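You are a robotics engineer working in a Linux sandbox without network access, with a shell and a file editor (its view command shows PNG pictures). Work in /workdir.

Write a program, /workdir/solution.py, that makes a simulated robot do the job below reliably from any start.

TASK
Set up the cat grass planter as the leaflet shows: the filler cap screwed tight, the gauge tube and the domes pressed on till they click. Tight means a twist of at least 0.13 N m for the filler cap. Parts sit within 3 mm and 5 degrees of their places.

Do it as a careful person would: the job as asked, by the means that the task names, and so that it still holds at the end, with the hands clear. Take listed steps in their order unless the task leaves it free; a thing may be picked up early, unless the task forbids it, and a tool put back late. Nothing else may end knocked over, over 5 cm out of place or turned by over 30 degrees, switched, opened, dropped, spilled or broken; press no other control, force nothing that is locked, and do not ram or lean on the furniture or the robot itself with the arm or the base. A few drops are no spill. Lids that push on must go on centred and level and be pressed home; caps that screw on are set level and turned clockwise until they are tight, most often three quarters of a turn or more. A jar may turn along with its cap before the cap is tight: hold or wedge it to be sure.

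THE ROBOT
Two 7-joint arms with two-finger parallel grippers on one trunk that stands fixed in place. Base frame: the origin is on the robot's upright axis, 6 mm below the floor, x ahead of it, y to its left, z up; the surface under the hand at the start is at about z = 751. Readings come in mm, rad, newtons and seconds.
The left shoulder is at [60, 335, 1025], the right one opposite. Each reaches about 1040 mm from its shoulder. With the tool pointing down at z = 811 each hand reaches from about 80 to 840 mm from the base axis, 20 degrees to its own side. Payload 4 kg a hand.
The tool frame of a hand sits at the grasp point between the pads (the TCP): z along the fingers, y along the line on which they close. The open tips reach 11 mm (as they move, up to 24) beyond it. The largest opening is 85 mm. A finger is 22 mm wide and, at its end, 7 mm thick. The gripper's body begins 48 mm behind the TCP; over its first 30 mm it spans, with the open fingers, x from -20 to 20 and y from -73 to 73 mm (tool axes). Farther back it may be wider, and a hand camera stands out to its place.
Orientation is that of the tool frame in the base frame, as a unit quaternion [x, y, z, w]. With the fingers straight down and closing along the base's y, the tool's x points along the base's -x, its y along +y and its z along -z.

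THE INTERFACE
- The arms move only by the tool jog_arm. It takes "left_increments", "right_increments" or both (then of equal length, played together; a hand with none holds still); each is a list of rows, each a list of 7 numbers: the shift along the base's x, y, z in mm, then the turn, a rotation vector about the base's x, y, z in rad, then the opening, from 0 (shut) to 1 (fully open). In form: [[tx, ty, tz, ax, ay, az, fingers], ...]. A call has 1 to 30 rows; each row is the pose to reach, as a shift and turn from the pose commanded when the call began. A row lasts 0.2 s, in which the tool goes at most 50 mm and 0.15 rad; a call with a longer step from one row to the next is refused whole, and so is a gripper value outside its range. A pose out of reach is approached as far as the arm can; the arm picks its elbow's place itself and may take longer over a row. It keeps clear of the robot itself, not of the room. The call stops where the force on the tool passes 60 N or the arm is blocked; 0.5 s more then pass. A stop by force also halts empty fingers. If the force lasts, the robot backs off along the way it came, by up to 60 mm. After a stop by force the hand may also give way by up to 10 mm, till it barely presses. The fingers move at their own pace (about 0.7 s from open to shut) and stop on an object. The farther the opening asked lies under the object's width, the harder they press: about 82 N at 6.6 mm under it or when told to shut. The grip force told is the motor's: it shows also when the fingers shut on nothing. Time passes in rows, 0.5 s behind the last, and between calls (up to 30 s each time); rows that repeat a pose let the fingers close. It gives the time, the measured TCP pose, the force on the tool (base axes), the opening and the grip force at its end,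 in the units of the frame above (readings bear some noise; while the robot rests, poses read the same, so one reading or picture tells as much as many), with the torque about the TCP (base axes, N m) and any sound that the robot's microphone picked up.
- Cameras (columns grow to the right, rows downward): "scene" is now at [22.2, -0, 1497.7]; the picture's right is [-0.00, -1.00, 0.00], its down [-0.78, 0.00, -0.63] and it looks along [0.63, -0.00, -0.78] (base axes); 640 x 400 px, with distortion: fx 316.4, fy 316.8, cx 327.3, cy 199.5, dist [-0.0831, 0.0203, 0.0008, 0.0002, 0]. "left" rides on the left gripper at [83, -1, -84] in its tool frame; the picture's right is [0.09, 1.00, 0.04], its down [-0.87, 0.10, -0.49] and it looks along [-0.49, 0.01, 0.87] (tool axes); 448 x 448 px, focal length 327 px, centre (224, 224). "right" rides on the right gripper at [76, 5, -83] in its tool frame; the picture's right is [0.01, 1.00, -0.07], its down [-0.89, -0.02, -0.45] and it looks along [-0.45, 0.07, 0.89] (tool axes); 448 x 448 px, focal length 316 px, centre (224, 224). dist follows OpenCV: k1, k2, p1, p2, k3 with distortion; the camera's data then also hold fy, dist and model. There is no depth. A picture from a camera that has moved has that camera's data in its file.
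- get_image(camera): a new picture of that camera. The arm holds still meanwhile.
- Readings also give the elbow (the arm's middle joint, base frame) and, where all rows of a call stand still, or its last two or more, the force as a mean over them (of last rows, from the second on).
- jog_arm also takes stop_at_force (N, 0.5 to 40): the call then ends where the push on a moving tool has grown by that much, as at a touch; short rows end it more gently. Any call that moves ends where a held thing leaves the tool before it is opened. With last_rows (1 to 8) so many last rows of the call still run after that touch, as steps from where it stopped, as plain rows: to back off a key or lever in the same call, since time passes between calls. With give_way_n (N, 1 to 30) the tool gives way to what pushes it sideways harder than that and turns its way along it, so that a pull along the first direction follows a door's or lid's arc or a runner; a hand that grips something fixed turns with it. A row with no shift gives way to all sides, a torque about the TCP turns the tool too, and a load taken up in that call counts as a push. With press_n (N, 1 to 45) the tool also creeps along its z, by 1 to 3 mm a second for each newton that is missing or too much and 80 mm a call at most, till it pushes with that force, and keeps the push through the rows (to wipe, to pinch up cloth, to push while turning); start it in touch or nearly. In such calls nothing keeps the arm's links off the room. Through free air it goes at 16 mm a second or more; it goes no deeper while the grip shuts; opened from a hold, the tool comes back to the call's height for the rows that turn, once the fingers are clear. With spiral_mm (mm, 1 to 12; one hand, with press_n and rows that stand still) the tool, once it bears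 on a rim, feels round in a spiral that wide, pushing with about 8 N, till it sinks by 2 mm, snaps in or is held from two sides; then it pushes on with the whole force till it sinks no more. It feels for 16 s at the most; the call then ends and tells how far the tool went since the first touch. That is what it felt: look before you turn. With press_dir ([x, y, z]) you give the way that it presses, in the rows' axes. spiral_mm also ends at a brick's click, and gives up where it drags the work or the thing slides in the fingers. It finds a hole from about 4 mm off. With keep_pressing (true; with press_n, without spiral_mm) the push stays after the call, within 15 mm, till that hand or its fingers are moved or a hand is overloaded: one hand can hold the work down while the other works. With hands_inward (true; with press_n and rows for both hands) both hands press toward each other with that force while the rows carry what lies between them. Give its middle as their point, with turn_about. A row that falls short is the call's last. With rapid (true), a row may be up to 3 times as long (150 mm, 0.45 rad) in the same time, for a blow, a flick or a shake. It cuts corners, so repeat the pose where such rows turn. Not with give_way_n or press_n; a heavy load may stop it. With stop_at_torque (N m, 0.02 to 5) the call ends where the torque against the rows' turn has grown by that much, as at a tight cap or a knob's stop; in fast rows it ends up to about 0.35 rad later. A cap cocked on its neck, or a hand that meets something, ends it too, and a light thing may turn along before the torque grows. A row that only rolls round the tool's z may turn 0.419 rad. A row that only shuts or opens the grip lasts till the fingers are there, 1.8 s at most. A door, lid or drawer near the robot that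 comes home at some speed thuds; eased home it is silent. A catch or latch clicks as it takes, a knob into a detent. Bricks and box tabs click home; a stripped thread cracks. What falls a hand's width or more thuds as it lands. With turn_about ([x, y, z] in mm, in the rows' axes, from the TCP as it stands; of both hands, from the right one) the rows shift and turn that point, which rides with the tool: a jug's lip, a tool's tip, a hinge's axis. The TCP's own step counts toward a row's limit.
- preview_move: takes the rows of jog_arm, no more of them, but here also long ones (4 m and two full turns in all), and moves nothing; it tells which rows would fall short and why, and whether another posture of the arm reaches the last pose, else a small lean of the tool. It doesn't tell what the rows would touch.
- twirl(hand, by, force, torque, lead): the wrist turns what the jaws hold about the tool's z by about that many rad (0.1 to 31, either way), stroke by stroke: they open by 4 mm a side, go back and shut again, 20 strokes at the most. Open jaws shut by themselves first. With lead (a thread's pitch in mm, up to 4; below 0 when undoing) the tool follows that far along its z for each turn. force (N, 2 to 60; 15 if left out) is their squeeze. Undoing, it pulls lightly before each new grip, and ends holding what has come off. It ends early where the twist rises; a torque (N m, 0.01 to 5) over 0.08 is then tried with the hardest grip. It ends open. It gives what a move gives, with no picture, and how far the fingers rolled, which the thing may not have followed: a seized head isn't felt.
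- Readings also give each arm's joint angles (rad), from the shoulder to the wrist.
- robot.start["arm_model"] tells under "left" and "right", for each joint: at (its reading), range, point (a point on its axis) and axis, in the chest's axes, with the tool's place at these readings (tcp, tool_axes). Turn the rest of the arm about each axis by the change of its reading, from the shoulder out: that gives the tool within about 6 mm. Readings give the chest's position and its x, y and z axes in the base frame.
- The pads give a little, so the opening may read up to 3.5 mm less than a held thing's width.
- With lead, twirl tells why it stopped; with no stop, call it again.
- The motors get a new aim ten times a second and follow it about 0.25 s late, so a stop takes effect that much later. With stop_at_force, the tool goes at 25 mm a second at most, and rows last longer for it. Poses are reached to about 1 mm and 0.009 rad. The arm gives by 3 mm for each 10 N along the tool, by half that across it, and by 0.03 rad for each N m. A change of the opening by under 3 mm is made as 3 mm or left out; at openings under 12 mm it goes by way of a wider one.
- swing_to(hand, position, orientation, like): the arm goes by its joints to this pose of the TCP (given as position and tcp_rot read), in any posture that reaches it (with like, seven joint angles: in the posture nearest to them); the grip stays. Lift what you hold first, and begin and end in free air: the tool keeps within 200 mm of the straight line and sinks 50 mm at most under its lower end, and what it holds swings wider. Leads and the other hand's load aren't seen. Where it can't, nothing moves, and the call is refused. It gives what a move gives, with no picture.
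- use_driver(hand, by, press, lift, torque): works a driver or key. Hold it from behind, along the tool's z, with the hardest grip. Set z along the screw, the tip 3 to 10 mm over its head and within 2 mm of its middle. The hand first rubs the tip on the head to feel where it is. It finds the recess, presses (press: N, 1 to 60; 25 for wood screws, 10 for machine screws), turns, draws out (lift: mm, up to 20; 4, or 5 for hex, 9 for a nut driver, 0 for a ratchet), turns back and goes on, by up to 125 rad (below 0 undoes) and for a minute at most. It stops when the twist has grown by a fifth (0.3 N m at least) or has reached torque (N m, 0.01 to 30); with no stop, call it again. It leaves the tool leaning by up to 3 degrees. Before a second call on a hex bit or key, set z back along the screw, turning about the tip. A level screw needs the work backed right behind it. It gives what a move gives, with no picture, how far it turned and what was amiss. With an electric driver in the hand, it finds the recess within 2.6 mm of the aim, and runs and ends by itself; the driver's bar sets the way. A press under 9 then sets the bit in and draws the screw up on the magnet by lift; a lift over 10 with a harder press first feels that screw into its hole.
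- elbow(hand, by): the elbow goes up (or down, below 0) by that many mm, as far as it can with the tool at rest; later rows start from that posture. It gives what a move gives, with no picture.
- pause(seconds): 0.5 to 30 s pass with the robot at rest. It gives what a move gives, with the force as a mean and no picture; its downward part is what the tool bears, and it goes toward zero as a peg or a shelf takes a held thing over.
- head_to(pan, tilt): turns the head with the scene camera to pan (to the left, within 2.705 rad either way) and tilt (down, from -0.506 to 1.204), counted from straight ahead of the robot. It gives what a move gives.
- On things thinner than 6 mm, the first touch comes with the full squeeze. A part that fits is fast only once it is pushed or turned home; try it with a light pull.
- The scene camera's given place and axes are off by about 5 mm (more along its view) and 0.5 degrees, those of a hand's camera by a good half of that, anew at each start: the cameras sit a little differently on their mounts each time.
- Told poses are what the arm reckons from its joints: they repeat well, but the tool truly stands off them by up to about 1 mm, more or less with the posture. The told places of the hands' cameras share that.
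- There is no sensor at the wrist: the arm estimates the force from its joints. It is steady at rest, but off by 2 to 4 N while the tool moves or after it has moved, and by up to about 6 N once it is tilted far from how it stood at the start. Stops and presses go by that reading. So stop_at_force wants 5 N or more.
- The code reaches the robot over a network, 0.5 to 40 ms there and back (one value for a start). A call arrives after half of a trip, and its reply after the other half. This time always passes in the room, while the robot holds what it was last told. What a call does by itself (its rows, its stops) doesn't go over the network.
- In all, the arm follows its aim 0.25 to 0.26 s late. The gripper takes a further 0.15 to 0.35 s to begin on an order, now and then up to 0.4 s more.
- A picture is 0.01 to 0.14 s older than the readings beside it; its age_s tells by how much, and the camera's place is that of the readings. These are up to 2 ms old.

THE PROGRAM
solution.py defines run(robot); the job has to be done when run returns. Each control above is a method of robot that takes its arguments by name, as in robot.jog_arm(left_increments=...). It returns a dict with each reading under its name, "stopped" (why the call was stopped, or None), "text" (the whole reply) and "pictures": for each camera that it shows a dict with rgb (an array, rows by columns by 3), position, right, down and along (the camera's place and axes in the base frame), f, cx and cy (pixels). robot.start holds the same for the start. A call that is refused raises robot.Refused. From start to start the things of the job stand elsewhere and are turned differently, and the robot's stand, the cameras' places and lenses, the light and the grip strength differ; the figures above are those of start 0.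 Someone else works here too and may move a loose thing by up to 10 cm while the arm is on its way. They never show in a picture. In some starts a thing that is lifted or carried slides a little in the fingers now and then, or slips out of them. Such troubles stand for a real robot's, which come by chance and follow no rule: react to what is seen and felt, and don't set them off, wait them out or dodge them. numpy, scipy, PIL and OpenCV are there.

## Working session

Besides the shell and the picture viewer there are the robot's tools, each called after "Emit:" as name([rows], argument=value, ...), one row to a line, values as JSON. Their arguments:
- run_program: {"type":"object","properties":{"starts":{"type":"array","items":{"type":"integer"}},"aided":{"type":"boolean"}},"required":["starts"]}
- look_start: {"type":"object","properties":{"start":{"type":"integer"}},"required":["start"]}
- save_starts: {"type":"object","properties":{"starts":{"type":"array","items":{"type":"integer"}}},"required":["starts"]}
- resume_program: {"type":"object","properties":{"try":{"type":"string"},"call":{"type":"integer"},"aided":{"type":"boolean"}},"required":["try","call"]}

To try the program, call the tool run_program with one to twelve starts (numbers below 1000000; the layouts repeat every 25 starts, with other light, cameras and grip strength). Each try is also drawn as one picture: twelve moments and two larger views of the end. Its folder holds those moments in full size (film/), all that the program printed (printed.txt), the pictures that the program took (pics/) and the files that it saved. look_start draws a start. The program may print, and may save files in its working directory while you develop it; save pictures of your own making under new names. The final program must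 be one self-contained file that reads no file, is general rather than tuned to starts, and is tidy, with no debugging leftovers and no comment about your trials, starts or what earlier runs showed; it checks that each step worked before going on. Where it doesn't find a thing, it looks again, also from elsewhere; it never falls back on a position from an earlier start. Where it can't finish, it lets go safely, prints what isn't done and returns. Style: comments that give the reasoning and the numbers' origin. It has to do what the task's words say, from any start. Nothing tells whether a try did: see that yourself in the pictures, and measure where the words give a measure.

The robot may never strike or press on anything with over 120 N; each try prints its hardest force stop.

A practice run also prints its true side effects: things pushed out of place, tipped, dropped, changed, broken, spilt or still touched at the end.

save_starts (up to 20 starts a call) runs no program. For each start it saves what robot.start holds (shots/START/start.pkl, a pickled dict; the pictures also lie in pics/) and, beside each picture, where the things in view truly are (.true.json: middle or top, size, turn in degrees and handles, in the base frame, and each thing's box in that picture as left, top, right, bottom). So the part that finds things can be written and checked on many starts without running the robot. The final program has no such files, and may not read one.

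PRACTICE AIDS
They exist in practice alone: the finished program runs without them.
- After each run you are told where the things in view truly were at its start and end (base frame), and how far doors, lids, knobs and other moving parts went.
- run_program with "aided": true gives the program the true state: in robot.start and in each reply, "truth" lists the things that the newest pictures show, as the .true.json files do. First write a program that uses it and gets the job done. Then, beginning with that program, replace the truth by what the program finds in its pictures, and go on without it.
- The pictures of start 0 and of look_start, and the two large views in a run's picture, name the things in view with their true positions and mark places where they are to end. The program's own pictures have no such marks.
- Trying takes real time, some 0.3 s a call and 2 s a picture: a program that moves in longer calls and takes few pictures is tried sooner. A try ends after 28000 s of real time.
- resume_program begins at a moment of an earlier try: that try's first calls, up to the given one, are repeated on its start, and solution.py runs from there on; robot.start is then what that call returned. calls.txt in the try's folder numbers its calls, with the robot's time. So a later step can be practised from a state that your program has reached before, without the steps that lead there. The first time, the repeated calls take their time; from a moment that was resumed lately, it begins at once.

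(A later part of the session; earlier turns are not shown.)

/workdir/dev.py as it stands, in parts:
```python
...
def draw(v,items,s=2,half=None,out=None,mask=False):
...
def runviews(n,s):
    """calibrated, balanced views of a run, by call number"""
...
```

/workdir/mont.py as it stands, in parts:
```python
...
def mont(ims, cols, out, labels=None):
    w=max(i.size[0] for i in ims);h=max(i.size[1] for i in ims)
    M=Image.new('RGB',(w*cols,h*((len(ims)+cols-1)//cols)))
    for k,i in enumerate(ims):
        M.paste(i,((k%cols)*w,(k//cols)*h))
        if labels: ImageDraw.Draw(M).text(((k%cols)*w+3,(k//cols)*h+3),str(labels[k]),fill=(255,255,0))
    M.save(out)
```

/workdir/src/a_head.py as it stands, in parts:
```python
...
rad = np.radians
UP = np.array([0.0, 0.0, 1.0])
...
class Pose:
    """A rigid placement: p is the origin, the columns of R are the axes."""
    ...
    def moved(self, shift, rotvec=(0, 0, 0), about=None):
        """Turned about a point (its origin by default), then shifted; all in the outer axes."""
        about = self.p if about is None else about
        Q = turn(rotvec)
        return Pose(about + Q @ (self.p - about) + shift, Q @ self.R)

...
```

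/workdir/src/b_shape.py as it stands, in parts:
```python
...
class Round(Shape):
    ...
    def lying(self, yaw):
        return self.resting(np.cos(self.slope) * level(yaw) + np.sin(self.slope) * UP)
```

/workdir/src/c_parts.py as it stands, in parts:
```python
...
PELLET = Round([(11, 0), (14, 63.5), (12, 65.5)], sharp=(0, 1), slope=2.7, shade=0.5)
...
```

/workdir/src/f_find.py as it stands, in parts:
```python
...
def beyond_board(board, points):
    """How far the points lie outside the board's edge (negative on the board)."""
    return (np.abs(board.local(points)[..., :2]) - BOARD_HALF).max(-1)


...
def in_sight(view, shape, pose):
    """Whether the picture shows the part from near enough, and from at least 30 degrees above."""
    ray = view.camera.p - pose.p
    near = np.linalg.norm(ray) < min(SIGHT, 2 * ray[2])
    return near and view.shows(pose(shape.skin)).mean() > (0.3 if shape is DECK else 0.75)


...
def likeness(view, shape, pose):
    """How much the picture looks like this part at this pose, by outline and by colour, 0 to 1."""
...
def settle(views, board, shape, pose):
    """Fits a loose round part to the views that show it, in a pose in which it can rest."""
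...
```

```bash
cd /workdir && cat src/d_view.py src/b_shape.py
```

```text
# ---------------------------------------------------------------- pictures

class View:
    """A picture with its camera's pose; for a hand camera also the tool's pose and the gap."""

    def __init__(self, picture, mount=None, tool=None, gap=None):
        axes = np.column_stack([picture[k] for k in ("right", "down", "along")])
        self.told = Pose(picture["position"], Rotation.from_matrix(axes).as_matrix())
        self.camera = self.told * mount if mount else self.told
        self.tool = tool
        self.focal = np.array([picture["f"], picture.get("fy", picture["f"])])
        self.centre = np.array([picture["cx"], picture["cy"]]) - 0.5
        self.dist = np.array(picture.get("dist", np.zeros(5)), float)
        self.raw = cv2.GaussianBlur(np.asarray(picture["rgb"], np.float32), (0, 0), 0.8)
        self.size = np.array(self.raw.shape[1::-1])
        self.balance(np.median(self.raw) * np.ones(3))
        self.covered = np.zeros(self.raw.shape[:2], np.uint8)
        for corners in finger_blocks(gap) if tool else ():
            self.cover(tool(corners))

    def balance(self, grey):
        """Scales the channels so that this colour becomes 100, 100, 100, and splits the picture
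        into brightness, red against green and blue against yellow."""
        self.rgb = self.raw * (100 / np.maximum(grey, 1)).astype(np.float32)
        r, g, b = cv2.split(self.rgb)
        self.planes = cv2.merge([(r + g + b) / 3, r - g, b - (r + g) / 2])
        self.hsv = cv2.cvtColor(self.rgb, cv2.COLOR_RGB2HSV)
        self.hsv[..., 0] = (self.hsv[..., 0] + 60) % 360 - 60
        self.fields = {}

    def tinted(self, shape):
        """1 where the picture has a colour that this part may have."""
        if shape not in self.fields:
            inside = [((self.hsv >= low) & (self.hsv <= high)).all(-1) for low, high in TINTS[shape]]
            self.fields[shape] = np.any(inside, axis=0).astype(np.float32)
        return self.fields[shape]

    def project(self, points, camera=None):
        v = (camera or self.camera).local(points)
        xy = v[..., :2] / np.maximum(v[..., 2:], 1.0)
        if self.dist.any():
            r2 = np.minimum((xy ** 2).sum(-1, keepdims=True), 3.0)
            xy = xy * (1 + self.dist[0] * r2 + self.dist[1] * r2 ** 2)
        return xy * self.focal + self.centre

    def on_plane(self, pixels, z):
        """Where the pixels' rays meet the level plane at height z."""
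        xy = seen = (np.asarray(pixels, float) - self.centre) / self.focal
        for _ in range(5):
            r2 = (xy ** 2).sum(-1, keepdims=True)
            xy = seen / (1 + self.dist[0] * r2 + self.dist[1] * r2 ** 2)
        ray = np.concatenate([xy, np.ones_like(xy[..., :1])], -1) @ self.camera.R.T
        return self.camera.p + ray * (z - self.camera.p[2]) / np.minimum(ray[..., 2:], -0.05)

    def shows(self, points, hidden_too=False):
        """Which points lie in the picture, and not behind the fingers or whatever else is covered."""
        uv = self.project(points)
        inside = ((uv > 3) & (uv < self.size - 4)).all(-1)
        return inside if hidden_too else inside & (self.sample(self.covered, uv[None])[0] == 0)

    def cover(self, points):
        """Sets aside the part of the picture that these points span, with a margin."""
        hull = cv2.convexHull(np.round(self.project(points)).astype(np.int32))
        cv2.fillConvexPoly(self.covered, hull, 1)
        cv2.polylines(self.covered, [hull], True, 1, 7)

    @staticmethod
    def sample(image, uv):
        uv = np.asarray(uv, np.float32)
        return cv2.remap(image, uv[..., 0], uv[..., 1], cv2.INTER_LINEAR, borderMode=cv2.BORDER_REPLICATE)

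    def outline(self, shape, pose):
        """The shape's visible edge points: in its own frame, as pixels, and their normals there."""
        edges = shape.seen_from(pose.local(self.camera.p), on_side(pose))
        points = pose(edges[:, :3])
        uv = self.project(points)
        tangent = self.project(points + 0.1 * edges[:, 3:] @ pose.R.T) - uv
        normal = unit(tangent[:, ::-1] * [-1, 1] + 1e-9)
        keep = self.shows(points, shape is PADS) if len(points) else np.zeros(0, bool)
        return edges[keep, :3], uv[keep], normal[keep]

    def edge_field(self, shade, blur):
        """Each pixel's edge as a vector at twice the edge's angle, of length 1 for a clear edge.
        Doubling makes light-to-dark and dark-to-light alike, and lets clutter average out."""
        if (shade, blur) not in self.fields:
            weighted = self.planes * np.float32([shade, 1, 1]) / 8
            square = ((cv2.Sobel(weighted, -1, 1, 0) + 1j * cv2.Sobel(weighted, -1, 0, 1)) ** 2).sum(-1)
            field = cv2.GaussianBlur(cv2.merge([square.real, square.imag]), (0, 0), blur)
            self.fields[shade, blur] = field / (np.linalg.norm(field, axis=-1, keepdims=True) + 4)
        return self.fields[shade, blur]

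    def score(self, shape, pose, shifts, blur=1.0):
        """For each shift of the pose, how well the outline lies on edges: 1 at best, 0 on clutter."""
        points, _, normal = self.outline(shape, pose)
        if len(points) < 8:
            return np.zeros(len(shifts))
        some = np.linspace(0, len(points) - 1, min(len(points), 60)).astype(int)
        nx, ny = normal[some].T
        field = self.sample(self.edge_field(shape.shade, blur), self.project(pose(points[some]) + shifts[:, None]))
        return (field[..., 0] * (nx * nx - ny * ny) + field[..., 1] * 2 * nx * ny).mean(1)

    def match(self, shape, pose, reach):
        """Looks across each edge, up to reach pixels, for the picture's own edge."""
        points, uv, normal = self.outline(shape, pose)
        if not len(points):
            return points, uv, normal, np.zeros(0)
        offsets = np.arange(-reach - 1.5, reach + 1.6, 0.5)
        across = uv[:, None] + offsets[:, None] * normal[:, None]
        along = 1.5 * normal[:, None, ::-1] * [-1, 1]
        strip = sum(self.sample(self.planes, across + k * along) for k in (-1, 0, 1)) / 3
        step = np.linalg.norm((strip[:, 4:] - strip[:, :-4]) * [shape.shade, 1, 1], axis=-1)
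        offsets = offsets[3:-3]
        before, here, after = step[:, :-2], step[:, 1:-1], step[:, 2:]
        peak = (here >= before) & (here > after)
        merit = peak * here / (here + 20) * np.exp(-(offsets / reach) ** 2)
        i, k = np.arange(len(points)), merit.argmax(1)
        a, b, c = before[i, k], here[i, k], after[i, k]
        found = offsets[k] + 0.25 * (a - c) / np.minimum(a - 2 * b + c, -1e-6)
        weight = peak[i, k] * b ** 2 / (b ** 2 + 6 ** 2)
        return points, uv + np.where(weight > 0, found, 0)[:, None] * normal, normal, weight


def fit(model, spread, reaches=(6, 4, 2.5, 2)):
    """Lays shapes on their edges in the pictures. model(x) lists (view, camera, shape, pose);
    x starts at zero and is expected within spread. Returns x and, for each entry of the model,
    the share of its visible edge that was found within a pixel."""
    spread = np.array(spread, float)
    x = np.zeros(len(spread))
    for reach in reaches:
        matches = []
        for view, camera, shape, pose in model(x):
            view.camera = camera
            matches.append(view.match(shape, pose, reach))
        strength = np.concatenate([m[3] for m in matches])

        def misses(at):
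            return [((view.project(pose(points), camera) - uv) * normal).sum(1)
                    for (view, camera, _, pose), (points, uv, normal, _) in zip(model(at), matches)]

        miss = np.concatenate(misses(x))
        slope = np.column_stack([(np.concatenate(misses(x + 1e-3 * d)) - miss) * 1e3 for d in np.diag(spread)])
        step = np.zeros(len(x))
        for _ in range(5):
            # Neighbouring points err alike, so each counts as if it were good to two pixels only.
            weight = strength / (1 + ((miss + slope @ step) / (0.25 * reach)) ** 2) / 4
            normal_matrix = slope.T @ (slope * weight[:, None]) + np.eye(len(x))
            step = -np.linalg.solve(normal_matrix, slope.T @ (weight * miss) + x / spread)
        x = x + step * spread
    return x, [float((m[3] * (np.abs(e) < 1)).sum() / max(len(e), 20)) for m, e in zip(matches, misses(x))]


# ---------------------------------------------------------------- shapes

def circle(r, z, x=0.0, y=0.0):
    """Points and tangents of a level circle, about one for each 2 mm."""
    a = np.linspace(0, 2 * np.pi, max(16, int(np.pi * r)), endpoint=False)
    c, s = np.cos(a), np.sin(a)
    return np.column_stack([x + r * c, y + r * s, z + 0 * a, -s, c, 0 * a])


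def line(a, b, step=2.5):
    """Points and tangents of a straight edge, short of its corners."""
    a, b = np.array(a, float), np.array(b, float)
    n = max(1, int(np.linalg.norm(b - a) / step))
    t = (np.arange(n)[:, None] + 0.5) / n
    return np.hstack([a + t * (b - a), np.tile(unit(b - a), (n, 1))])


def rectangle(hx, hy, z):
    """A level rectangle; its long sides are sampled more thinly so that the ends count too."""
    return np.vstack([line((-hx + 3, s * hy, z), (hx - 3, s * hy, z), 5) for s in (-1, 1)] +
                     [line((s * hx, -hy + 3, z), (s * hx, hy - 3, z), 2) for s in (-1, 1)])


def box(low, high):
    """Signed distance, roughly, to a box (negative inside)."""
    middle, half = np.add(low, high) / 2, np.subtract(high, low) / 2

    def distance(P):
        d = np.abs(P - middle) - half
        return np.linalg.norm(np.maximum(d, 0), axis=-1) + np.minimum(d.max(-1), 0)
    return distance


def lathe(profile, x=0.0, y=0.0):
    """Signed distance, roughly, to an upright solid of revolution given as (r, z) from its foot up."""
    r, z = np.array(profile, float).T

    def distance(P):
        out = np.hypot(P[..., 0] - x, P[..., 1] - y) - np.interp(P[..., 2], z, r)
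        over = np.maximum(z[0] - P[..., 2], P[..., 2] - z[-1])
        return np.hypot(np.maximum(out, 0), np.maximum(over, 0)) + np.minimum(np.maximum(out, over), 0)
    return distance


def hollow(solid, *cuts):
    return lambda P: np.max([solid(P)] + [-cut(P) for cut in cuts], axis=0)


def union(*solids):
    return lambda P: np.min([solid(P) for solid in solids], axis=0)


class Shape:
    """What a thing looks like: its sharp edges, the flanks that give a round thing's outline,
    and its bulk, which hides some of them. shade tells how much an edge in brightness counts
    beside one in colour: little for coloured things, whose shadows would mislead.
    Of a clear thing, and of a round one on its side, only the edges on the silhouette show well."""

    def __init__(self, bulk, edges, flanks=(), shade=1.0, clear=False):
        self.bulk, self.edges, self.flanks, self.shade, self.clear = bulk, np.vstack(edges), flanks, shade, clear

    def seen_from(self, eye, lying):
        """Points and tangents of the edges that show from the eye, all in the shape's frame."""
        edges = [self.edges]
        for (r0, z0), (r1, z1) in self.flanks:
            # The eye's rays graze a cone where its radius, continued to the eye's height,
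            # is the eye's distance from the axis times the cosine of the angle between them.
            cosine = (r0 + (r1 - r0) * (eye[2] - z0) / (z1 - z0)) / max(np.hypot(*eye[:2]), 1e-6)
            if abs(cosine) < 0.95:
                for side in (-1, 1):
                    out = level(heading(eye) + side * np.arccos(cosine))
                    edges.append(line(out * r0 + UP * z0, out * r1 + UP * z1))
        edges = np.vstack(edges)
        return edges[~hidden(self.bulk, edges[:, :3], eye, self.clear or lying and self.flanks)]


def hidden(bulk, points, eye, behind_too=False):
    """Which points have the bulk between them and the eye, or else, if asked, behind them."""
    steps = np.concatenate([np.arange(-12 if behind_too else 1, 12, 1.0), np.arange(12, 100, 2.0)])
    rays = points[:, None] + steps[:, None] * unit(eye - points)[:, None]
    return (bulk(rays) < -0.25).any(1)


class Round(Shape):
    """A round part from its (r, z) profile. sharp lists the corners that show as edges, bore is the
    profile of a hollow that opens on top, and slope the rise of its axis when it lies on its side.
    skin holds points at which its colour shows, hull points all over its outside."""

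    def __init__(self, profile, sharp, bore=(), slope=0.0, shade=0.25, clear=False):
        self.profile, self.slope = np.array(profile, float), rad(slope)
        self.radius, self.height = self.profile.max(0)
        edges = [circle(*profile[i]) for i in sharp] + [circle(*corner) for corner in bore]
        self.solid = lathe(profile)
        bulk = hollow(self.solid, lathe([*bore, (bore[-1][0], 999)])) if bore else self.solid
        super().__init__(bulk, edges, [(a, b) for a, b in zip(profile, profile[1:]) if b[1] - a[1] > 4], shade, clear)
        self.skin = np.vstack([circle(self.radius_at(z) - 2.5, z)[::5, :3] for z in np.linspace(3, self.height - 2, 5)])
        self.hull = np.vstack([circle(self.radius_at(z), z)[::4, :3] for z in [*self.profile[:, 1], *np.arange(12, self.height, 15)]])

    def radius_at(self, z):
        return np.interp(z, *self.profile.T[::-1])

    def resting(self, axis):
        """Its pose with this axis, with its middle over the origin and its lowest point at z = 0."""
        r, z = self.profile.T
        foot = np.max(r * np.hypot(*axis[:2]) - z * axis[2])
        return Pose.along([*(-axis[:2] * self.height / 2), foot], axis)

    def lying(self, yaw):
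        return self.resting(np.cos(self.slope) * level(yaw) + np.sin(self.slope) * UP)
```

```bash
cd /workdir && cat > t50.py <<'E'
from dev2 import *
V,T,C=runviews(34,335,)
print([ (k,v.cam) for k,v in V.items() if k<30 or 214<k<285])
tr=[t for v in V.values() for t in v.truth or [] if t['name']=='seeded peat pellet' and t['centre'][1]<-300]
print(tr[0])
t=tr[0]
P=Pose(np.array(t['centre'])-UP*t['size'][2]/2)
print(beyond_board(T,P.p))
ims=[]
for k,v in V.items():
    if v.cam!='scene' and (k<30 or 214<k<330) and in_sight(v,PELLET,P):
        print(k,v.cam,likeness(v,PELLET,P),settle([v],T,PELLET,P)[1])
        ims.append(draw(v,[(PELLET,P)],out=448))
F=PELLET.lying(rad(89)).moved([388,51,748-13])
for k,v in V.items():
    if v.cam!='scene' and (k<30) and in_sight(v,PELLET,F):
        print('false',k,likeness(v,PELLET,F)); ims.append(draw(v,[(PELLET,F)],out=448))
mont(ims[:9],3,'o.png')
E
python3 t50.py
```

```text
[(3, 'scene'), (5, 'left'), (7, 'left'), (9, 'left'), (11, 'left'), (13, 'left'), (17, 'right'), (19, 'right'), (21, 'right'), (23, 'right'), (25, 'right'), (27, 'right'), (216, 'left'), (218, 'left'), (220, 'left'), (222, 'left'), (226, 'right'), (229, 'left'), (232, 'right'), (236, 'left'), (238, 'left'), (242, 'right'), (244, 'right'), (248, 'left'), (250, 'left'), (253, 'right'), (257, 'left'), (259, 'left'), (263, 'right'), (265, 'right'), (269, 'left'), (271, 'left'), (273, 'left'), (275, 'left'), (277, 'left'), (279, 'left'), (281, 'left')]
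{'name': 'seeded peat pellet', 'centre': [562.0, -336.0, 769.0], 'size': [28.0, 28.0, 67.0], 'yaw': 169.0, 'tilt': 0, 'foot_top_z': [736.0, 803.0]}
18.510014937136702
17 right 0.6677423460478183 0.676521098854854
false 11 -0.07661720948936965
false 19 0.6967050807567194
false 25 -0.037039610498061745
```

View /workdir/o.png

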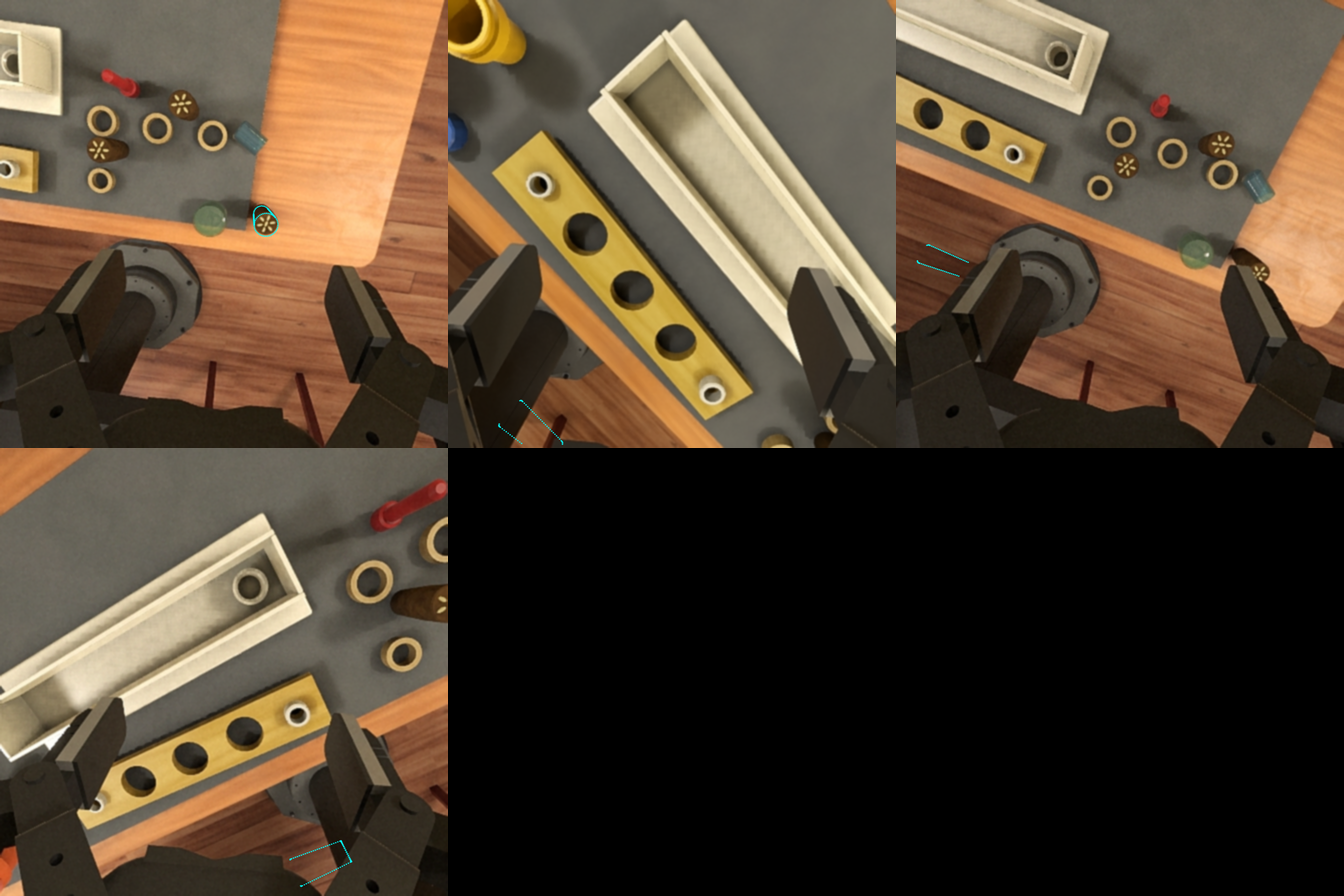

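```bash
cd /workdir && grep -h "found" runs/02[2-9]*/log.txt runs/03*/log.txt | grep -E "lean (7|8|9|10)[0-9] " | grep -v tube | cut -c1-100; echo; grep -h "found pellet" runs/02[2-9]*/log.txt runs/03*/log.txt | awk '{for(i=1;i<=NF;i++) if($i=="q") print $(i+1)}' | sort -n | head -30 | tr '\n' ' '; python3 an.py 34 324 325 331 | cut -c1-170
```

```text
[348] found dome [747. 112. 860.] lean 90 q 0.44 hue 0
[172] found dome [535. 516. 776.] lean 91 q 0.46 hue 0
[225] found pot [626. 216. 768.] lean 81 q 0.62 hue 109
[198] found pot [691. 456. 780.] lean 81 q 0.63 hue 47
[220] found pot [653. 293. 780.] lean 81 q 0.69 hue 44
[159] found pot [752. 393. 777.] lean 81 q 0.67 hue 18
[161] found pot [758. 455. 777.] lean 81 q 0.67 hue 30
[183] found pot [566. 141. 779.] lean 81 q 0.74 hue 59
[243] found pot [635.  76. 781.] lean 81 q 0.89 hue 52
[25] found pellet [388.  51. 748.] lean 87 q 0.69 hue 0
[153] found pot [629. 407. 763.] lean 81 q 0.78 hue 53
[229] found pellet [282. 239. 748.] lean 87 q 0.63 hue 0
[238] found pellet [182. 362. 748.] lean 87 q 0.68 hue 0
[250] found pellet [282. 239. 748.] lean 87 q 0.63 hue 0
[259] found pellet [182. 406. 748.] lean 87 q 0.72 hue 0
[286] found pellet [468. 218. 748.] lean 87 q 0.66 hue 0
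[294] found pellet [475. 306. 748.] lean 87 q 0.64 hue 0

0.58 0.63 0.63 0.64 0.64 0.66 0.68 0.69 0.69 0.71 0.72 0.72 0.73 0.73 0.73 0.74 0.75 0.75 0.75 0.75 0.76 0.76 0.76 0.76 0.76 0.77 0.77 0.77 0.77 0.77 runs/034_start324 {'gauge tube': 8}
  gauge tube: [141] examined tube [527.95 200.24 763.07] lean 90 to -178 q 0.49
  gauge tube: [164] hold [-2.68 -0.04 0.08] -15.6 0.46 q 0.85
  gauge tube: [167] inserted [-0.06 -0.04 12.72] [ 0.3 -1.1 -0.2]
  gauge tube: [178] examined tube [522.95 229.19 768.88] lean 180 to 82 q 0.48
  gauge tube: [186] TROUBLE gauge tube the right arm fell short
runs/034_start325 {'gauge tube': 2, 'yellow pot': 4}
  gauge tube: [153] glance tube [ 1.52 0.54 -0.08] q 0.39
  yellow pot: [177] reply: stopped in row 6 (right hand): the held thing left the tool; the commanded pose is now the measured one None
  yellow pot: [177] TROUBLE yellow pot it slipped out of the fingers
runs/034_start331 {'gauge tube': 3, 'yellow pot': 3}
  gauge tube: [142] examined tube [965.21 441.38 765.83] lean 90 to 173 q 0.05
  gauge tube: [210] inserted [ 0.76 0.31 13.21] [0.3 0.4 1.4]
  yellow pot: [238] glance pot [-0.27 -0.7 0.01] q -0.02
```

```bash
cd /workdir && cat src/e_hand.py src/a_head.py
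```

```text
# ---------------------------------------------------------------- arms

UPPER_ARM, FOREARM, WRIST_TO_TCP = 420.8, 314.3, 309.5      # from the arm model
ELBOW_UP = [0.0, 0.4, -0.3, 1.5, 0.1, 1.0, 0.0]             # joint angles far from every limit


def tool_axes(yaw, tilt):
    """The fingers close along a level line. The camera is on the side of the heading yaw,
    and the fingers lean toward that side by tilt, which lengthens the reach."""
    c, s, ahead = np.cos(tilt), np.sin(tilt), level(yaw)
    return np.column_stack([c * ahead + s * UP, level(yaw - np.pi / 2), s * ahead - c * UP])


def tool_angles(R):
    return np.arctan2(R[0, 1], -R[1, 1]), np.arctan2(R[2, 0], -R[2, 2])


class Hand:
    """One arm with its gripper and camera. Both hands share the newest readings."""

    def __init__(self, robot, name, readings):
        self.robot, self.name, self.readings = robot, name, readings
        self.side = 1 if name == "left" else -1
        self.shoulder = np.array([60.0, 335.0 * self.side, 1025.0])
        self.mount = Pose([0, 0, 0])
        self.opening = 85.0
        self.load = None
        self.heard = ""

    def read(self, what):
        return np.array(self.readings[f"{self.name}_{what}"], float)

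    @property
    def pose(self):
        return Pose(self.read("position"), Rotation.from_quat(self.read("tcp_rot")).as_matrix())

    @property
    def gap(self):
        return float(self.read("finger_gap"))

    @property
    def gripping(self):
        return self.read("gripper_force") > 2.5 and self.gap > 5

    @property
    def wound(self):
        """Whether the shoulder or the upper arm has twisted far toward its limit of 3.05 rad,
        or the wrist has flipped over."""
        joints = self.read("joint angles")
        return np.abs(joints[[0, 2]]).max() > 2.0 or joints[5] < 0

    def jog(self, poses, **options):
        """Runs through the poses, one a row; tells why it stopped early, if it did."""
        here = self.pose
        rows = [[*(q.p - here.p), *Rotation.from_matrix(q.R @ here.R.T).as_rotvec(), self.opening / 85] for q in poses]
        reply = self.robot.jog_arm(**{f"{self.name}_increments": np.array(rows).tolist()}, **options)
        self.readings.update(reply)
        self.heard += str(reply.get("heard") or "")
        if (reply["stopped"] and 'asked' not in reply["stopped"]) or reply.get("heard"): log("   reply:", reply["stopped"], reply.get("heard"))  # DEV
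        if self.load and ("left the tool" in (reply["stopped"] or "") or not self.gripping):
            raise Trouble("it slipped out of the fingers")
        return reply["stopped"]

    def ease(self, tool):
        """The room, about in rad, that the arm has left at this pose with its elbow up;
        negative where it can't get there."""
        wrist = tool.p - WRIST_TO_TCP * tool.axis
        stretch = wrist - self.shoulder
        length = np.linalg.norm(stretch)
        room = min(UPPER_ARM + FOREARM - 6 - length, length - 280, wrist[0] - 240) / 120
        if room < 0:
            return room
        raised = np.arccos((UPPER_ARM ** 2 + length ** 2 - FOREARM ** 2) / (2 * UPPER_ARM * length))
        out = stretch / length
        elbow = UPPER_ARM * (np.cos(raised) * out + np.sin(raised) * unit(UP - out * out[2]))
        forearm = unit(stretch - elbow) @ tool.R
        bend, roll = np.arccos(forearm[2]), abs(heading(forearm))
        # The wrist bends 2.04 rad and rolls 3.05 rad at most, and may flip over when it is straight.
        return min(room, 1.97 - bend, bend - 0.35, 2.8 - roll)

    def path(self, start, goal, pace=45.0, rows=None):
        """Poses along the straight way, a row's worth apart, the wrist rolling by the far side."""
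        ends = []
        for tool in start, goal:
            yaw, tilt = tool_angles(tool.R)
            outward = heading(tool.p - WRIST_TO_TCP * tool.axis - self.shoulder)
            ends.append([*tool.p, outward + wrap(yaw - outward), tilt])
        way = np.subtract(ends[1], ends[0])
        rows = rows or int(max(np.linalg.norm(way[:3]) / pace, np.linalg.norm(way[3:]) / 0.12)) + 1
        return [Pose(q[:3], tool_axes(*q[3:])) for q in np.linspace(*ends, rows + 1)[1:]]

    def follow(self, path):
        path = path + path[-1:]
        for first in range(0, len(path), 30):
            if self.jog(path[first:first + 30]):
                raise Trouble(f"the {self.name} arm met something")

    def move(self, goal, pace=45.0, within=2.5):
        """Goes through free air. Rows count from the commanded pose, which differs from the
        measured one after a push; so it goes again for whatever is left."""
        for _ in range(4):
            self.follow(self.path(self.pose, goal, pace))
            if np.linalg.norm(self.pose.p - goal.p) < within and np.abs(self.pose.R - goal.R).max() < 0.01 * within:
                return
        raise Trouble(f"the {self.name} arm fell short")

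    def lower(self, goal, beyond=0.0, force=8.0):
        """Gets in line over the goal, then goes down slowly to it and so much beyond, or until it
        touches; tells whether it touched."""
        drop = self.pose.p[2] - goal.p[2]
        if np.linalg.norm((self.pose.p - goal.p)[:2]) > 4 or np.abs(self.pose.R - goal.R).max() > 0.04:
            self.move(goal.moved(UP * drop), pace=15)
        heights = np.linspace(drop, -beyond, int(np.clip((drop + beyond) / 4, 2, 28)) + 1)
        return bool(self.jog([goal.moved(UP * z) for z in [*heights, -beyond]], stop_at_force=force))

    def descend(self, goal, pause, beyond=0.0, force=8.0):
        """The same, but takes aim once more at this height over the goal."""
        return self.lower(goal.moved(UP * pause), 0, force) or self.lower(goal, beyond, force)

    def push(self, force, rows=6):
        """Bears down with this force, and returns the way of it. The arm gives in such a way that
        a push straight down would drift outward by 0.13 mm for each mm, so it leans inward."""
        way = unit(-UP - 0.13 * level(heading(self.pose.p - self.shoulder)))
        self.jog([self.pose] * rows, press_n=force, press_dir=way.tolist())
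        return way

    def grip(self, opening):
        self.opening = float(np.clip(opening, 0, 85))
        self.jog([self.pose] * 3)

    def swing(self, tool):
        """Goes to the pose by its joints, into a sound posture; tells whether it could."""
        try:
            self.readings.update(self.robot.swing_to(
                hand=self.name, position=tool.p.tolist(), like=ELBOW_UP,
                orientation=Rotation.from_matrix(tool.R).as_quat().tolist()))
        except self.robot.Refused:
            return False
        return True

    def park(self):
        """Out to its own side, at the height of the start: clear of the work, of the other arm
        and of the head's view. This also unwinds the arm."""
        tool = Pose([400, 430 * self.side, 1080], tool_axes(0, 0.2))
        if np.linalg.norm(self.pose.p - tool.p) > 10 or self.wound:
            if self.pose.p[2] < 990:
                # A swing may sink by 50 mm, so it begins from higher up.
                self.jog(self.path(self.pose, self.pose.moved(70 * UP + 30 * unit(tool.p - self.pose.p))))
            if not self.swing(tool):
                self.follow(self.path(self.pose, tool))
                self.swing(tool)

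    def picture(self):
        return View(self.robot.get_image(camera=self.name)["pictures"][self.name], self.mount, self.pose, self.gap)

    def viewpoint(self, point, distance, swing, slant):
        """A pose in reach that shows the point from that distance, or None. The camera sits near
        (79, 0, -84), and the part of its picture that the fingers leave free is centred 15 degrees
        off the tool's axis. swing turns the view from the line of the arm, slant from the vertical."""
        sight = np.array([79, 0, -84]) + distance * np.array([-np.sin(rad(15)), 0, np.cos(rad(15))])
        for share in 1.0, 0.6, 0.3, 0.0:
            for tilt in rad([15, 8, 22, 30, 0, 38, 46]) + slant:
                R = tool_axes(heading(point - self.shoulder) + swing * share, tilt)
                tool = Pose(point - R @ sight, R)
                if self.ease(tool) > 0.1 and tilt < rad(50):
                    return tool
        return None
from collections import namedtuple
from functools import lru_cache
from itertools import islice, product

import cv2
import numpy as np
from scipy.spatial.transform import Rotation

rad = np.radians
UP = np.array([0.0, 0.0, 1.0])


def log(*a): print(' ', *a, file=LOGF, flush=True)  # DEV
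import sys; LOGF = sys.stdout  # DEV
class Trouble(Exception):
    """A step went wrong in a way that a fresh look and a new attempt may mend."""


def unit(v):
    return np.asarray(v, float) / np.linalg.norm(v, axis=-1, keepdims=True)


def turn(rotvec):
    return Rotation.from_rotvec(rotvec).as_matrix()


def wrap(angle):
    return (angle + np.pi) % (2 * np.pi) - np.pi


def heading(v):
    return np.arctan2(v[1], v[0])


def level(angle):
    return np.array([np.cos(angle), np.sin(angle), 0.0])


class Pose:
    """A rigid placement: p is the origin, the columns of R are the axes."""

    def __init__(self, p, R=np.eye(3)):
        self.p, self.R = np.array(p, float), np.array(R, float)

    @staticmethod
    def along(p, axis):
        """The pose at p whose z points along the axis."""
        z = unit(axis)
        x = unit(np.cross([0, 1, 0] if abs(z[1]) < 0.9 else [1, 0, 0], z))
        return Pose(p, np.column_stack([x, np.cross(z, x), z]))

    def __call__(self, points):
        return np.asarray(points, float) @ self.R.T + self.p

    def __mul__(self, other):
        return Pose(self(other.p), self.R @ other.R)

    def local(self, points):
        return (np.asarray(points, float) - self.p) @ self.R

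    def inverse(self):
        return Pose(-self.p @ self.R, self.R.T)

    def moved(self, shift, rotvec=(0, 0, 0), about=None):
        """Turned about a point (its origin by default), then shifted; all in the outer axes."""
        about = self.p if about is None else about
        Q = turn(rotvec)
        return Pose(about + Q @ (self.p - about) + shift, Q @ self.R)

    @property
    def axis(self):
        return self.R[:, 2]

    @property
    def lean(self):
        return np.arccos(np.clip(self.R[2, 2], -1, 1))


def on_side(pose):
    return abs(pose.axis[2]) < 0.5


def grid(xs, ys, zs=(0.0,)):
    return np.stack(np.meshgrid(xs, ys, zs), -1).reshape(-1, 3).astype(float)
```

```bash
cd /workdir && cat src/h_plan.py
```

```text
# ---------------------------------------------------------------- choosing a hand and a grasp

# height: where the pads bear on the part. lowest: how far down on it their corners may come and still
# clear its seat. width: what the gap reads on it. squeeze: how much less is asked; 3.6 mm gives
# 20 to 25 N, and less on the peat, which is soft.
Grip = namedtuple("Grip", "height lowest width squeeze")
GRIPS = {FLOAT: Grip(70, 60, 12.0, 3.6), DECK: Grip(14, 7.5, 54.0, 5.5), CAP: Grip(11, 3, 31.5, 3.6),
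         TUBE: Grip(25, 8, 25.7, 3.6), POT: Grip(49, 42, 43.7, 3.6), PELLET: Grip(61, 55.5, 26.0, 4.4),
         DOME: Grip(20, 8, 43.8, 3.6)}
PAD_DEPTH = 6.0             # from the finger tips to the point that bears on the part
YAWS = rad(np.arange(-180, 180, 15))

Plan = namedtuple("Plan", "cost hand thing pick opening target place seat")


@lru_cache(maxsize=None)
def hand_skin(gap):
    """Points all over the fingers, the gripper's body, its plug and its camera, in the tool frame."""
    points = [grid((-20, 0, 20), np.linspace(-60, 60, 9), (-50, -78)),
              grid((-57, -45, -33), (-20, 0, 20), (-90, -110, -130)),
              grid(np.linspace(40, 100, 6), (-14, 0, 14), (-87, -106, -125))]
    points += [circle(45, z)[::8, :3] for z in (-85, -115, -150, -190)]
    for corners, step in zip(finger_blocks(gap), (4, 9, 12, 12) * 2):
        outline = corners[::2]
        rim = np.vstack([outline] + [line(a, b, step)[:, :3] for a, b in zip(outline, np.roll(outline, 1, 0))])
        points += [rim * (across, 1, 1) for across in np.linspace(-1, 1, 5 if step < 5 else 3)]
    return np.vstack(points)


def corner_drop(tilt):
    """How far a tilted finger's lowest corner is below the point that bears."""
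    return PAD_DEPTH * np.cos(tilt) + 10 * abs(np.sin(tilt))


def tool_at(point, yaw, tilt, gap):
    """The tool's pose when its pads bear at the point."""
    R = tool_axes(yaw, tilt)
    return Pose(point - (tip_reach(gap) - PAD_DEPTH) * R[:, 2], R)


def endwise(hold):
    """Whether a part is held by its two ends; hold is its pose in the tool."""
    return abs(hold.axis[1]) > 0.7


def span(shape, hold):
    return shape.height if endwise(hold) else GRIPS[shape].width


def tool_for(hold, target, yaw):
    """The tool's pose, with this yaw, that brings a part to the target."""
    tilt = wrap(np.arctan2(hold.axis[0], -hold.axis[2]) - np.arctan2(target.axis @ level(yaw), target.axis[2]))
    R = tool_axes(yaw, rad(15) if endwise(hold) else tilt)
    return Pose(target.p - R @ hold.p, R)


def yaws_for(shape, hold, target):
    """The yaws with which a part can be put there: any at all for a round one that is to stand."""
    if shape is DECK:
        return [heading(target.R[:, 0]) - heading(tool_for(hold, target, 0).R @ hold.R[:, 0])]
    if np.sin(target.lean) < 0.1:
        return [] if endwise(hold) else YAWS
    return heading(target.axis) + np.array([np.sign(hold.axis[1]) * np.pi / 2] if endwise(hold) else [0, np.pi])


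def gripped(thing, tool):
    """A part's pose in the tool once the pads have squared it up and centred it between them."""
    hold, centre = tool.inverse() * thing.pose, tool.local(thing.middle)
    for column in (2, 0) if thing.shape is DECK else () if endwise(hold) else (2,):
        hold = hold.moved(0, np.cross(hold.R[:, column], unit(hold.R[:, column] * (1, 0, 1))), centre)
    return hold.moved(-centre * (0, 1, 0))


def measure_hold(view, thing, doubt):
    """Sees how the part has moved in the fingers since they took it. It can only shift and turn in
    the plane of the pads, which themselves yield a little. A long slide has to explain the picture
    better than a short one to be believed: by the doubt, and more for each mm and degree."""
    pads = UP * (tip_reach(span(thing.shape, thing.hold)) - PAD_DEPTH)
    shape, fits = HELD_DOME if thing.shape is DOME else thing.shape, []

    def slid(x):
        return thing.taken.moved(x[:3], [0, x[3], 0], pads)

    shifts, angles = grid(np.arange(-15, 16), [0], np.arange(-15, 16)), rad([-16, -8, 0, 8, 16])
    score = np.array([view.score(shape, view.tool * slid([0, 0, 0, a]), shifts @ view.tool.R.T, 1.5) for a in angles])
    a, i = np.unravel_index((score - 0.01 * np.linalg.norm(shifts, axis=1)).argmax(), score.shape)
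    for guess, spread, reaches in ((0, [1.2, 0.4, 1, rad(1)], (7, 4, 2.5)),
                                   (0, [5, 0.4, 5, rad(8)], (14, 9, 6, 4, 2.5)),
                                   ([*shifts[i], angles[a]], [4, 0.4, 4, rad(6)], (6, 4, 2.5))):
        x, (found,) = fit(lambda x: [(view, view.camera, shape, view.tool * slid(x + guess))], spread, reaches)
        x += guess
        length = np.linalg.norm(x[:3]) + abs(np.degrees(x[3]))
        fits.append((found - min(doubt * len(fits) + 0.015 * length, doubt + 0.27), slid(x)))
        log("hold", x[:3], f"{np.degrees(x[3]):.1f} {fits[-1][0]:.2f} q {found:.2f}")
    thing.hold = max(fits, key=lambda f: f[0])[1]


class Planner:
    """Weighs the ways to take a part and to put it somewhere by the room that they leave."""

    def __init__(self, bench):
        self.bench = bench
        self.failed = []        # hands and poses at which a move came to grief

    def above(self, tool, thing=None, hold=None, top=None):
        """The tool's pose raised so that the hand and its load pass 18 mm over everything."""
        points = hand_skin(30.0)[::3] if thing is None else np.vstack([hand_skin(30.0)[::3], hold(thing.shape.hull)])
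        return tool.moved(UP * max((top or self.bench.top()) + 18 - tool.p[2] - (points @ tool.R[2]).min(), 15))

    def route(self, hand, goal):
        """The poses along which to carry the load to the goal. A part that falls far may bounce off
        the table, whose edge is just before the board's; so of a sheaf of curves, each 14 mm over
        whatever lies under it, this takes the one that keeps lowest and farthest from that edge."""
        start, board, skyline = hand.pose, self.bench.board, self.bench.skyline()
        load = hand.load.hold(hand.load.shape.hull)
        turns = np.array([pose.R for pose in [start] + hand.path(start, goal, rows=100)])
        spread = np.vstack([load, hand_skin(round(hand.gap))[::2]]) @ turns.transpose(0, 2, 1)
        s, ways = np.linspace(0, 1, len(turns))[:, None], []
        for pull in [(start.p + goal.p) / 2, *board(grid(np.arange(-360, 361, 90), (-110, 0, 110)))]:
            way = ((1 - s) ** 2 * start.p + 2 * s * (1 - s) * pull + s ** 2 * goal.p) * (1, 1, 0)
            run = np.cumsum(np.linalg.norm(np.gradient(way, axis=0), axis=1) + 1)
            need = (skyline(way[:, None] + spread) + 14 - spread[..., 2]).max(1)
            need[[0, -1]] = np.maximum(need[[0, -1]], [start.p[2], goal.p[2]])
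            way[:, 2] = (need - 2 * np.maximum(np.abs(run - run[:, None]) - 8, 0)).max(1)
            fall = way[:, 2] + spread[:, :len(load), 2].min(1) - board.p[2]
            peril = 1 + 6 * np.exp(-np.maximum(board.local(way)[:, 1] + BOARD_HALF[1], 0) / 70)
            ways.append((((fall + 10) * peril * np.gradient(run)).sum(), way))
        for _, way in sorted(ways, key=lambda w: w[0]):
            if all(hand.ease(Pose(p, R)) > -0.03 for p, R in zip(way[::4], turns[::4])):
                poses = hand.path(start, Pose(way[0], start.R), 15)
                for pose in map(Pose, way, turns):
                    if np.linalg.norm(pose.p - poses[-1].p) > 18 or np.abs(pose.R - poses[-1].R).max() > 0.06:
                        poses += hand.path(poses[-1], pose)
                return poses + hand.path(poses[-1], pose)
        over = [self.above(pose.moved(-UP * 15), hand.load, hand.load.hold) for pose in (start, goal)]
        return hand.path(start, over[0], 20) + hand.path(*over, 30)

    def strain(self, hand, *tools):
        """A cost that grows as the arm nears its limits or twists its wrist."""
        ease = min(hand.ease(tool) for tool in tools)
        if ease < 0:
            return np.inf
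        again = sum(hand is h and np.linalg.norm((t.p - tools[0].p)[:2]) < 30 and np.abs(t.R - tools[0].R).max() < 0.3
                    for h, t in self.failed)
        twist = abs(wrap(tool_angles(tools[0].R)[0] - heading(tools[0].p - hand.shoulder)))
        return 8 * max(0.35 - ease, 0) + 0.3 * twist + 4 * again

    def crowding(self, tool, gap, ignore, fixtures=True):
        """A cost that grows as the hand, coming straight down to the pose, nears other things."""
        board, skin = self.bench.board, tool(hand_skin(round(gap)))
        # The fingers may come close to the board, but not the body or the camera.
        body = skin[hand_skin(round(gap))[:, 2] < -45]
        if (skin[:, 2] < floor_at(board, skin)).any() or body[:, 2].min() < board.p[2] + 8:
            return np.inf
        clearance = self.bench.clearance(np.vstack([skin + UP * rise for rise in (0, 10, 25, 50)]), ignore, fixtures)
        # What stands beside and behind the board hasn't been looked at, so the hand keeps away from there.
        x, y, z = board.local(body).T
        outside = max(np.abs(x[z < 170]).max(initial=0) - BOARD_HALF[0] - 70, 3 * (y.max() - BOARD_HALF[1]), 0)
        return np.inf if clearance < 0.5 else max(10 - clearance, 0) ** 2 / 15 + outside / 20

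    def grasps(self, thing):
        """Lists of poses in which to take the thing, each with a cost; within a list it sits alike in the hand."""
        shape, pose, grip, board = thing.shape, thing.pose, GRIPS[thing.shape], self.bench.board

        def grasp(yaw, tilt, height=None, along=0.0, width=grip.width, lowest=1.5):
            if height is None:
                height = max(grip.height, grip.lowest + corner_drop(tilt))
            point = pose([along, 0, height])
            floor = floor_at(board, point + (width / 2 + 25) * unit(board.p - point))
            point[2] = max(point[2], floor + lowest + corner_drop(tilt))
            return tool_at(point, yaw, tilt, width)

        if shape is DECK:
            return [(abs(along) / 30, [grasp(heading(pose.R[:, 0]) + side, tilt, along=along)])
                    for side in (0, np.pi) for tilt in rad([0, 15, 30, 45]) for along in (0, -31, 31)]
        if pose.lean < 0.07:
            return [(0, [grasp(yaw, tilt) for yaw in YAWS]) for tilt in rad([0, 10, 20, 30, 40, 50])]
        if np.sin(pose.lean) < 0.07:
            return [(0, [grasp(yaw, tilt, 0.4 * shape.height) for yaw in YAWS]) for tilt in rad([-45, -30, 30, 45, 55])]
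        # The fingers close across a leaning or lying part, so that a swing of the wrist rights it.
        heights = [(0, None)] if pose.lean < rad(50) else [(0, min(grip.height, 0.8 * shape.height))]
        heights += [(0.5, 18), (1, 11), (2, 32), (2, 5)] * (shape is TUBE)
        ways = [(cost, [grasp(heading(pose.axis) + side, tilt, height)])
                for cost, height in heights for side in (0, np.pi) for tilt in rad(np.arange(-45, 61, 7.5))]
        if abs(pose.axis[2]) < 0.25 and shape.height < 70:
            # Out of a tight place, as between two of the board's rings, it comes by its ends.
            ways += [(4, [grasp(heading(pose.axis) + side, tilt, shape.height / 2, width=shape.height, lowest=14)])
                     for side in rad([90, -90]) for tilt in rad([0, 15, 30])]
        return ways

    def picks(self, hands, thing):
        """For each hand and each way of holding the thing, the best pose and opening to take it with."""
        top = self.bench.top()
        for hand, (extra, family) in product(hands, self.grasps(thing)):
            width = span(thing.shape, family[0].inverse() * thing.pose)
            strains = [self.strain(hand, tool, self.above(tool, thing, tool.inverse() * thing.pose, top)) for tool in family]
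            best = (np.inf,)
            for i, (spare, tight) in product(np.argsort(strains), [(16, 0), (10, 1), (6, 3)]):
                cost = extra + strains[i] + tight
                if cost < best[0]:
                    cost += self.crowding(family[i], width + spare, [thing])
                if cost < best[0]:
                    best = (cost, hand, family[i], width + spare)
            if best[0] < np.inf:
                yield best

    def placing(self, hand, thing, hold, start, targets, seat=None, limit=np.inf):
        """The cost, target and tool pose of the best way to put down a thing held so, if there is
        one that costs less than the limit. Each target is a pose and a cost."""
        best, grip, top = (limit, None, None), GRIPS[thing.shape], self.bench.top()
        ignore = [thing] + [t for t in self.bench.things if seat and t.seat and (t.shape is DECK or t.seat.x == seat.x)]
        for target, extra in sorted(targets, key=lambda t: t[1]):
            options = []
            for yaw in yaws_for(thing.shape, hold, target) if extra < best[0] else ():
                tool = tool_for(hold, target, yaw)
                tilt = tool_angles(tool.R)[1]
                pads = tool(UP * (tip_reach(grip.width) - PAD_DEPTH))[2] - target.p[2]
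                # Over a seat the camera has to look down, and the finger tips have to stay clear.
                apt = tilt > rad(-10) and pads - corner_drop(tilt) > grip.lowest - 2 if seat else tilt > rad(-48)
                if apt and tilt < rad(62):
                    strain = self.strain(hand, tool, self.above(tool, thing, hold, top))
                    options.append((strain + extra + 1.5 * abs(tilt - rad(15)), tool))
            for cost, tool in sorted(options, key=lambda option: option[0]):
                if cost < best[0]:
                    cost += self.crowding(tool, span(thing.shape, hold) + 9, ignore, fixtures=not seat)
                if cost < best[0]:
                    way = hand.path(self.above(start, thing, hold, top), self.above(tool, thing, hold, top))
                    if min(hand.ease(pose) for pose in way) > -0.03:
                        best = (cost, target, tool)
        return best

    def free_spots(self, thing):
        """Places on the board with room all round, best in front of the trough; each with a cost."""
        spots = self.bench.board(grid(np.arange(-360, 361, 30), np.arange(-120, 121, 20)))
        room = np.array([self.bench.clearance(spot + grid([0], [0], [5, 20, 45]), [thing]) for spot in spots])
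        cost = np.linalg.norm(spots - self.bench.board([0, -110, 0]), axis=1) / 200
        cost += np.maximum(thing.shape.radius + 40 - room, 0) / 10 + np.maximum(spots[:, 0] - 760, 0) / 40
        return [(spots[i], cost[i]) for i in np.argsort(cost) if room[i] > thing.shape.radius + 12][:20]

    def halts(self, thing):
        """Targets, with their costs, on which to put a part down so as to take it anew: the deck
        turned round, others standing, or else lying with the top toward the robot, which is how
        they are easiest to stand up."""
        if thing.shape is DECK:
            return [(thing.pose.moved(0, UP * np.pi), 3)]
        spots = self.free_spots(thing)
        return ([(Pose(spot), cost + 3) for spot, cost in spots] +
                [(thing.shape.lying(np.pi + off).moved(spot), cost + 5 + 2 * abs(off)) for spot, cost in spots for off in YAWS[::2]])

    def choose(self, hands, things, seat=None):
        """The cheapest plan to bring one of the things to the seat, or else to a halt; or None."""
        plan = None
        for direct, thing in product((True, False) if seat else (False,), things):
            # The tube lies truly level, so it alone is held well enough to be set in as it is taken.
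            ready = thing.pose.lean < 0.07 or thing.shape is TUBE
            if not ready if direct else plan and plan.cost < 4:
                continue
            targets = [(self.bench.seat_pose(seat), 0)] if direct else self.halts(thing)
            for cost, hand, pick, opening in sorted(self.picks(hands, thing), key=lambda p: p[0]):
                more, target, place = self.placing(hand, thing, pick.inverse() * thing.pose, pick, targets,
                                                   seat if direct else None, plan.cost - cost if plan else np.inf)
                if place:
                    plan = Plan(cost + more, hand, thing, pick, opening, target, place, seat if direct else None)
        return plan

    def make_room(self, hands, thing):
        """A plan to move a near neighbour of the thing out of the way, or None."""
        others = sorted((t for t in self.bench.loose() if t is not thing and t.sure and t.shape is not DECK),
                        key=lambda t: np.linalg.norm(t.middle - thing.middle))
        plans = (self.choose(hands, [t]) for t in others if np.linalg.norm(t.middle - thing.middle) < 90)
        return next((plan for plan in plans if plan), None)
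```

```bash
cd /workdir && sed -n '/\[17[0-9]\]/,/\[20[0-9]\]/p' runs/034_start324/log.txt | cut -c1-200; python3 tl.py 34 324 178 190; grep -E "^\[1[2-9][0-9]\]" runs/034_start331/log.txt | cut -c1-200 | head -50
```

```text
[170] set down [-0.19 -0.68  0.24] lean 180
[178] examine [0.48 0.16 0.16 0.18 0.18 0.2  0.21 0.21 0.18 0.16 0.59 0.53 0.56 0.54 0.54] [0, 0, 0, 0, 0]
[178] examined tube [522.95 229.19 768.88] lean 180 to 82 q 0.48
[182] plan right tube 11.3 False [ 0. 45.] 41.7 [-90. -45.] at [524.53 229.13 768.9 ] lean 180 to 85
[186] TROUBLE gauge tube the right arm fell short
[190] plan left tube 10.8 False [-90. -45.] 41.7 [90. 45.] at [522.84 228.94 768.93] lean 180 to 119
[193] glance tube [-0.65  1.06 -0.02] q 0.50
[195] grip [-0.14 -0.55 -0.01] 25.1 19.4
[198] hold [ 0.12 -0.01  0.46] 0.3 0.56 q 0.57
[198] hold [-0.21 -0.01  0.85] 0.8 0.47 q 0.61
[198] hold [-1.31  0.11  3.03] -3.1 0.23 q 0.57
[199] set down [-0.16 -0.1  -0.61] lean 90
[205] examine [0.6  0.28 0.62 0.6  0.62 0.52 0.62] [0, 0, 0, 0, 0]
178 get l | examine [0.48 0.16 0.16 0.18 0.18 0.2 0.21 0.21 0.18 0.16 0.59 0.53 0.56 0.54 0.54] [0, 0, 0, 0, 0] | examined tube [522.95 229.19 768.88] lean 180 to 82 q 0.48
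179 jog l [474,338,1051] [-68,27] g85
180 swi l [400,430,1080] [0,12] g85
181 jog r [510,233,884] [165,-45] g62
182 get r | plan right tube 11.3 False [ 0. 45.] 41.7 [-90. -45.] at [524.53 229.13 768.9 ] lean 180 to 85
183 jog r [510,232,884] [149,-36] g42
184 jog r [510,232,884] [149,-36] g42
185 jog r [510,232,884] [149,-36] g42
186 jog r [510,232,884] [149,-36] g42 | TROUBLE gauge tube the right arm fell short
187 jog r [505,204,963] [149,-36] g42
188 swi r [400,-430,1080] [0,12] g42
189 jog l [524,215,886] [-90,-45] g62
190 get l | plan left tube 10.8 False [-90. -45.] 41.7 [90. 45.] at [522.84 228.94 768.93] lean 180 to 119
[124] twist 83 711 False 0.17 [-0.1 -1.4 14.5] 32.0 68.7
[130] twist 11 719 True -0.12 [-1.1  0.6  0. ] 31.6 68.5
[132] twist 11 720 True 0.01 [-1.8 -0.4  0.8] 31.6 67.7
[136] == gauge tube
[142] examine [0.05 0.02 0.05 0.05 0.05 0.03 0.01] [0, 0, 0, 0, 0]
[142] examined tube [965.21 441.38 765.83] lean 90 to 173 q 0.05
[175] found tube [ 501. -561.  766.] lean 90 q 0.72 hue 0
[179] examine [0.79 0.19 0.73 0.73 0.77 0.72 0.69] [0, 0, 0, 0, 0]
[179] examined tube [ 501.18 -561.45  765.7 ] lean 90 to 142 q 0.79
[181] plan right tube 8.7 False [-38. -15.] 41.7 [ -0. -15.] at [ 500.38 -561.71  765.82] lean 90 to 142
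[184] glance tube [-0.2   0.63 -0.08] q 0.98
[186] grip [ 0.27 -0.24  0.31] 26.0 26.4
[189] hold [ 0.   -0.08  0.14] 0.0 0.71 q 0.71
[189] hold [-0.35 -0.09  0.55] -0.5 0.57 q 0.71
[189] hold [-0.19 -0.09  0.37] -0.1 0.44 q 0.69
[190] set down [ 0.16  0.11 -0.11] lean 90
[196] examine [0.51 0.01 0.49 0.47 0.5  0.48 0.51] [0, 0, 0, 0, 0]
[196] examined tube [ 592.43 -115.71  773.82] lean 90 to -180 q 0.51
[199] plan right tube 3.9 True [-179.  -45.] 41.7 [60. 45.] at [ 592.02 -114.24  773.45] lean 90 to -179
```

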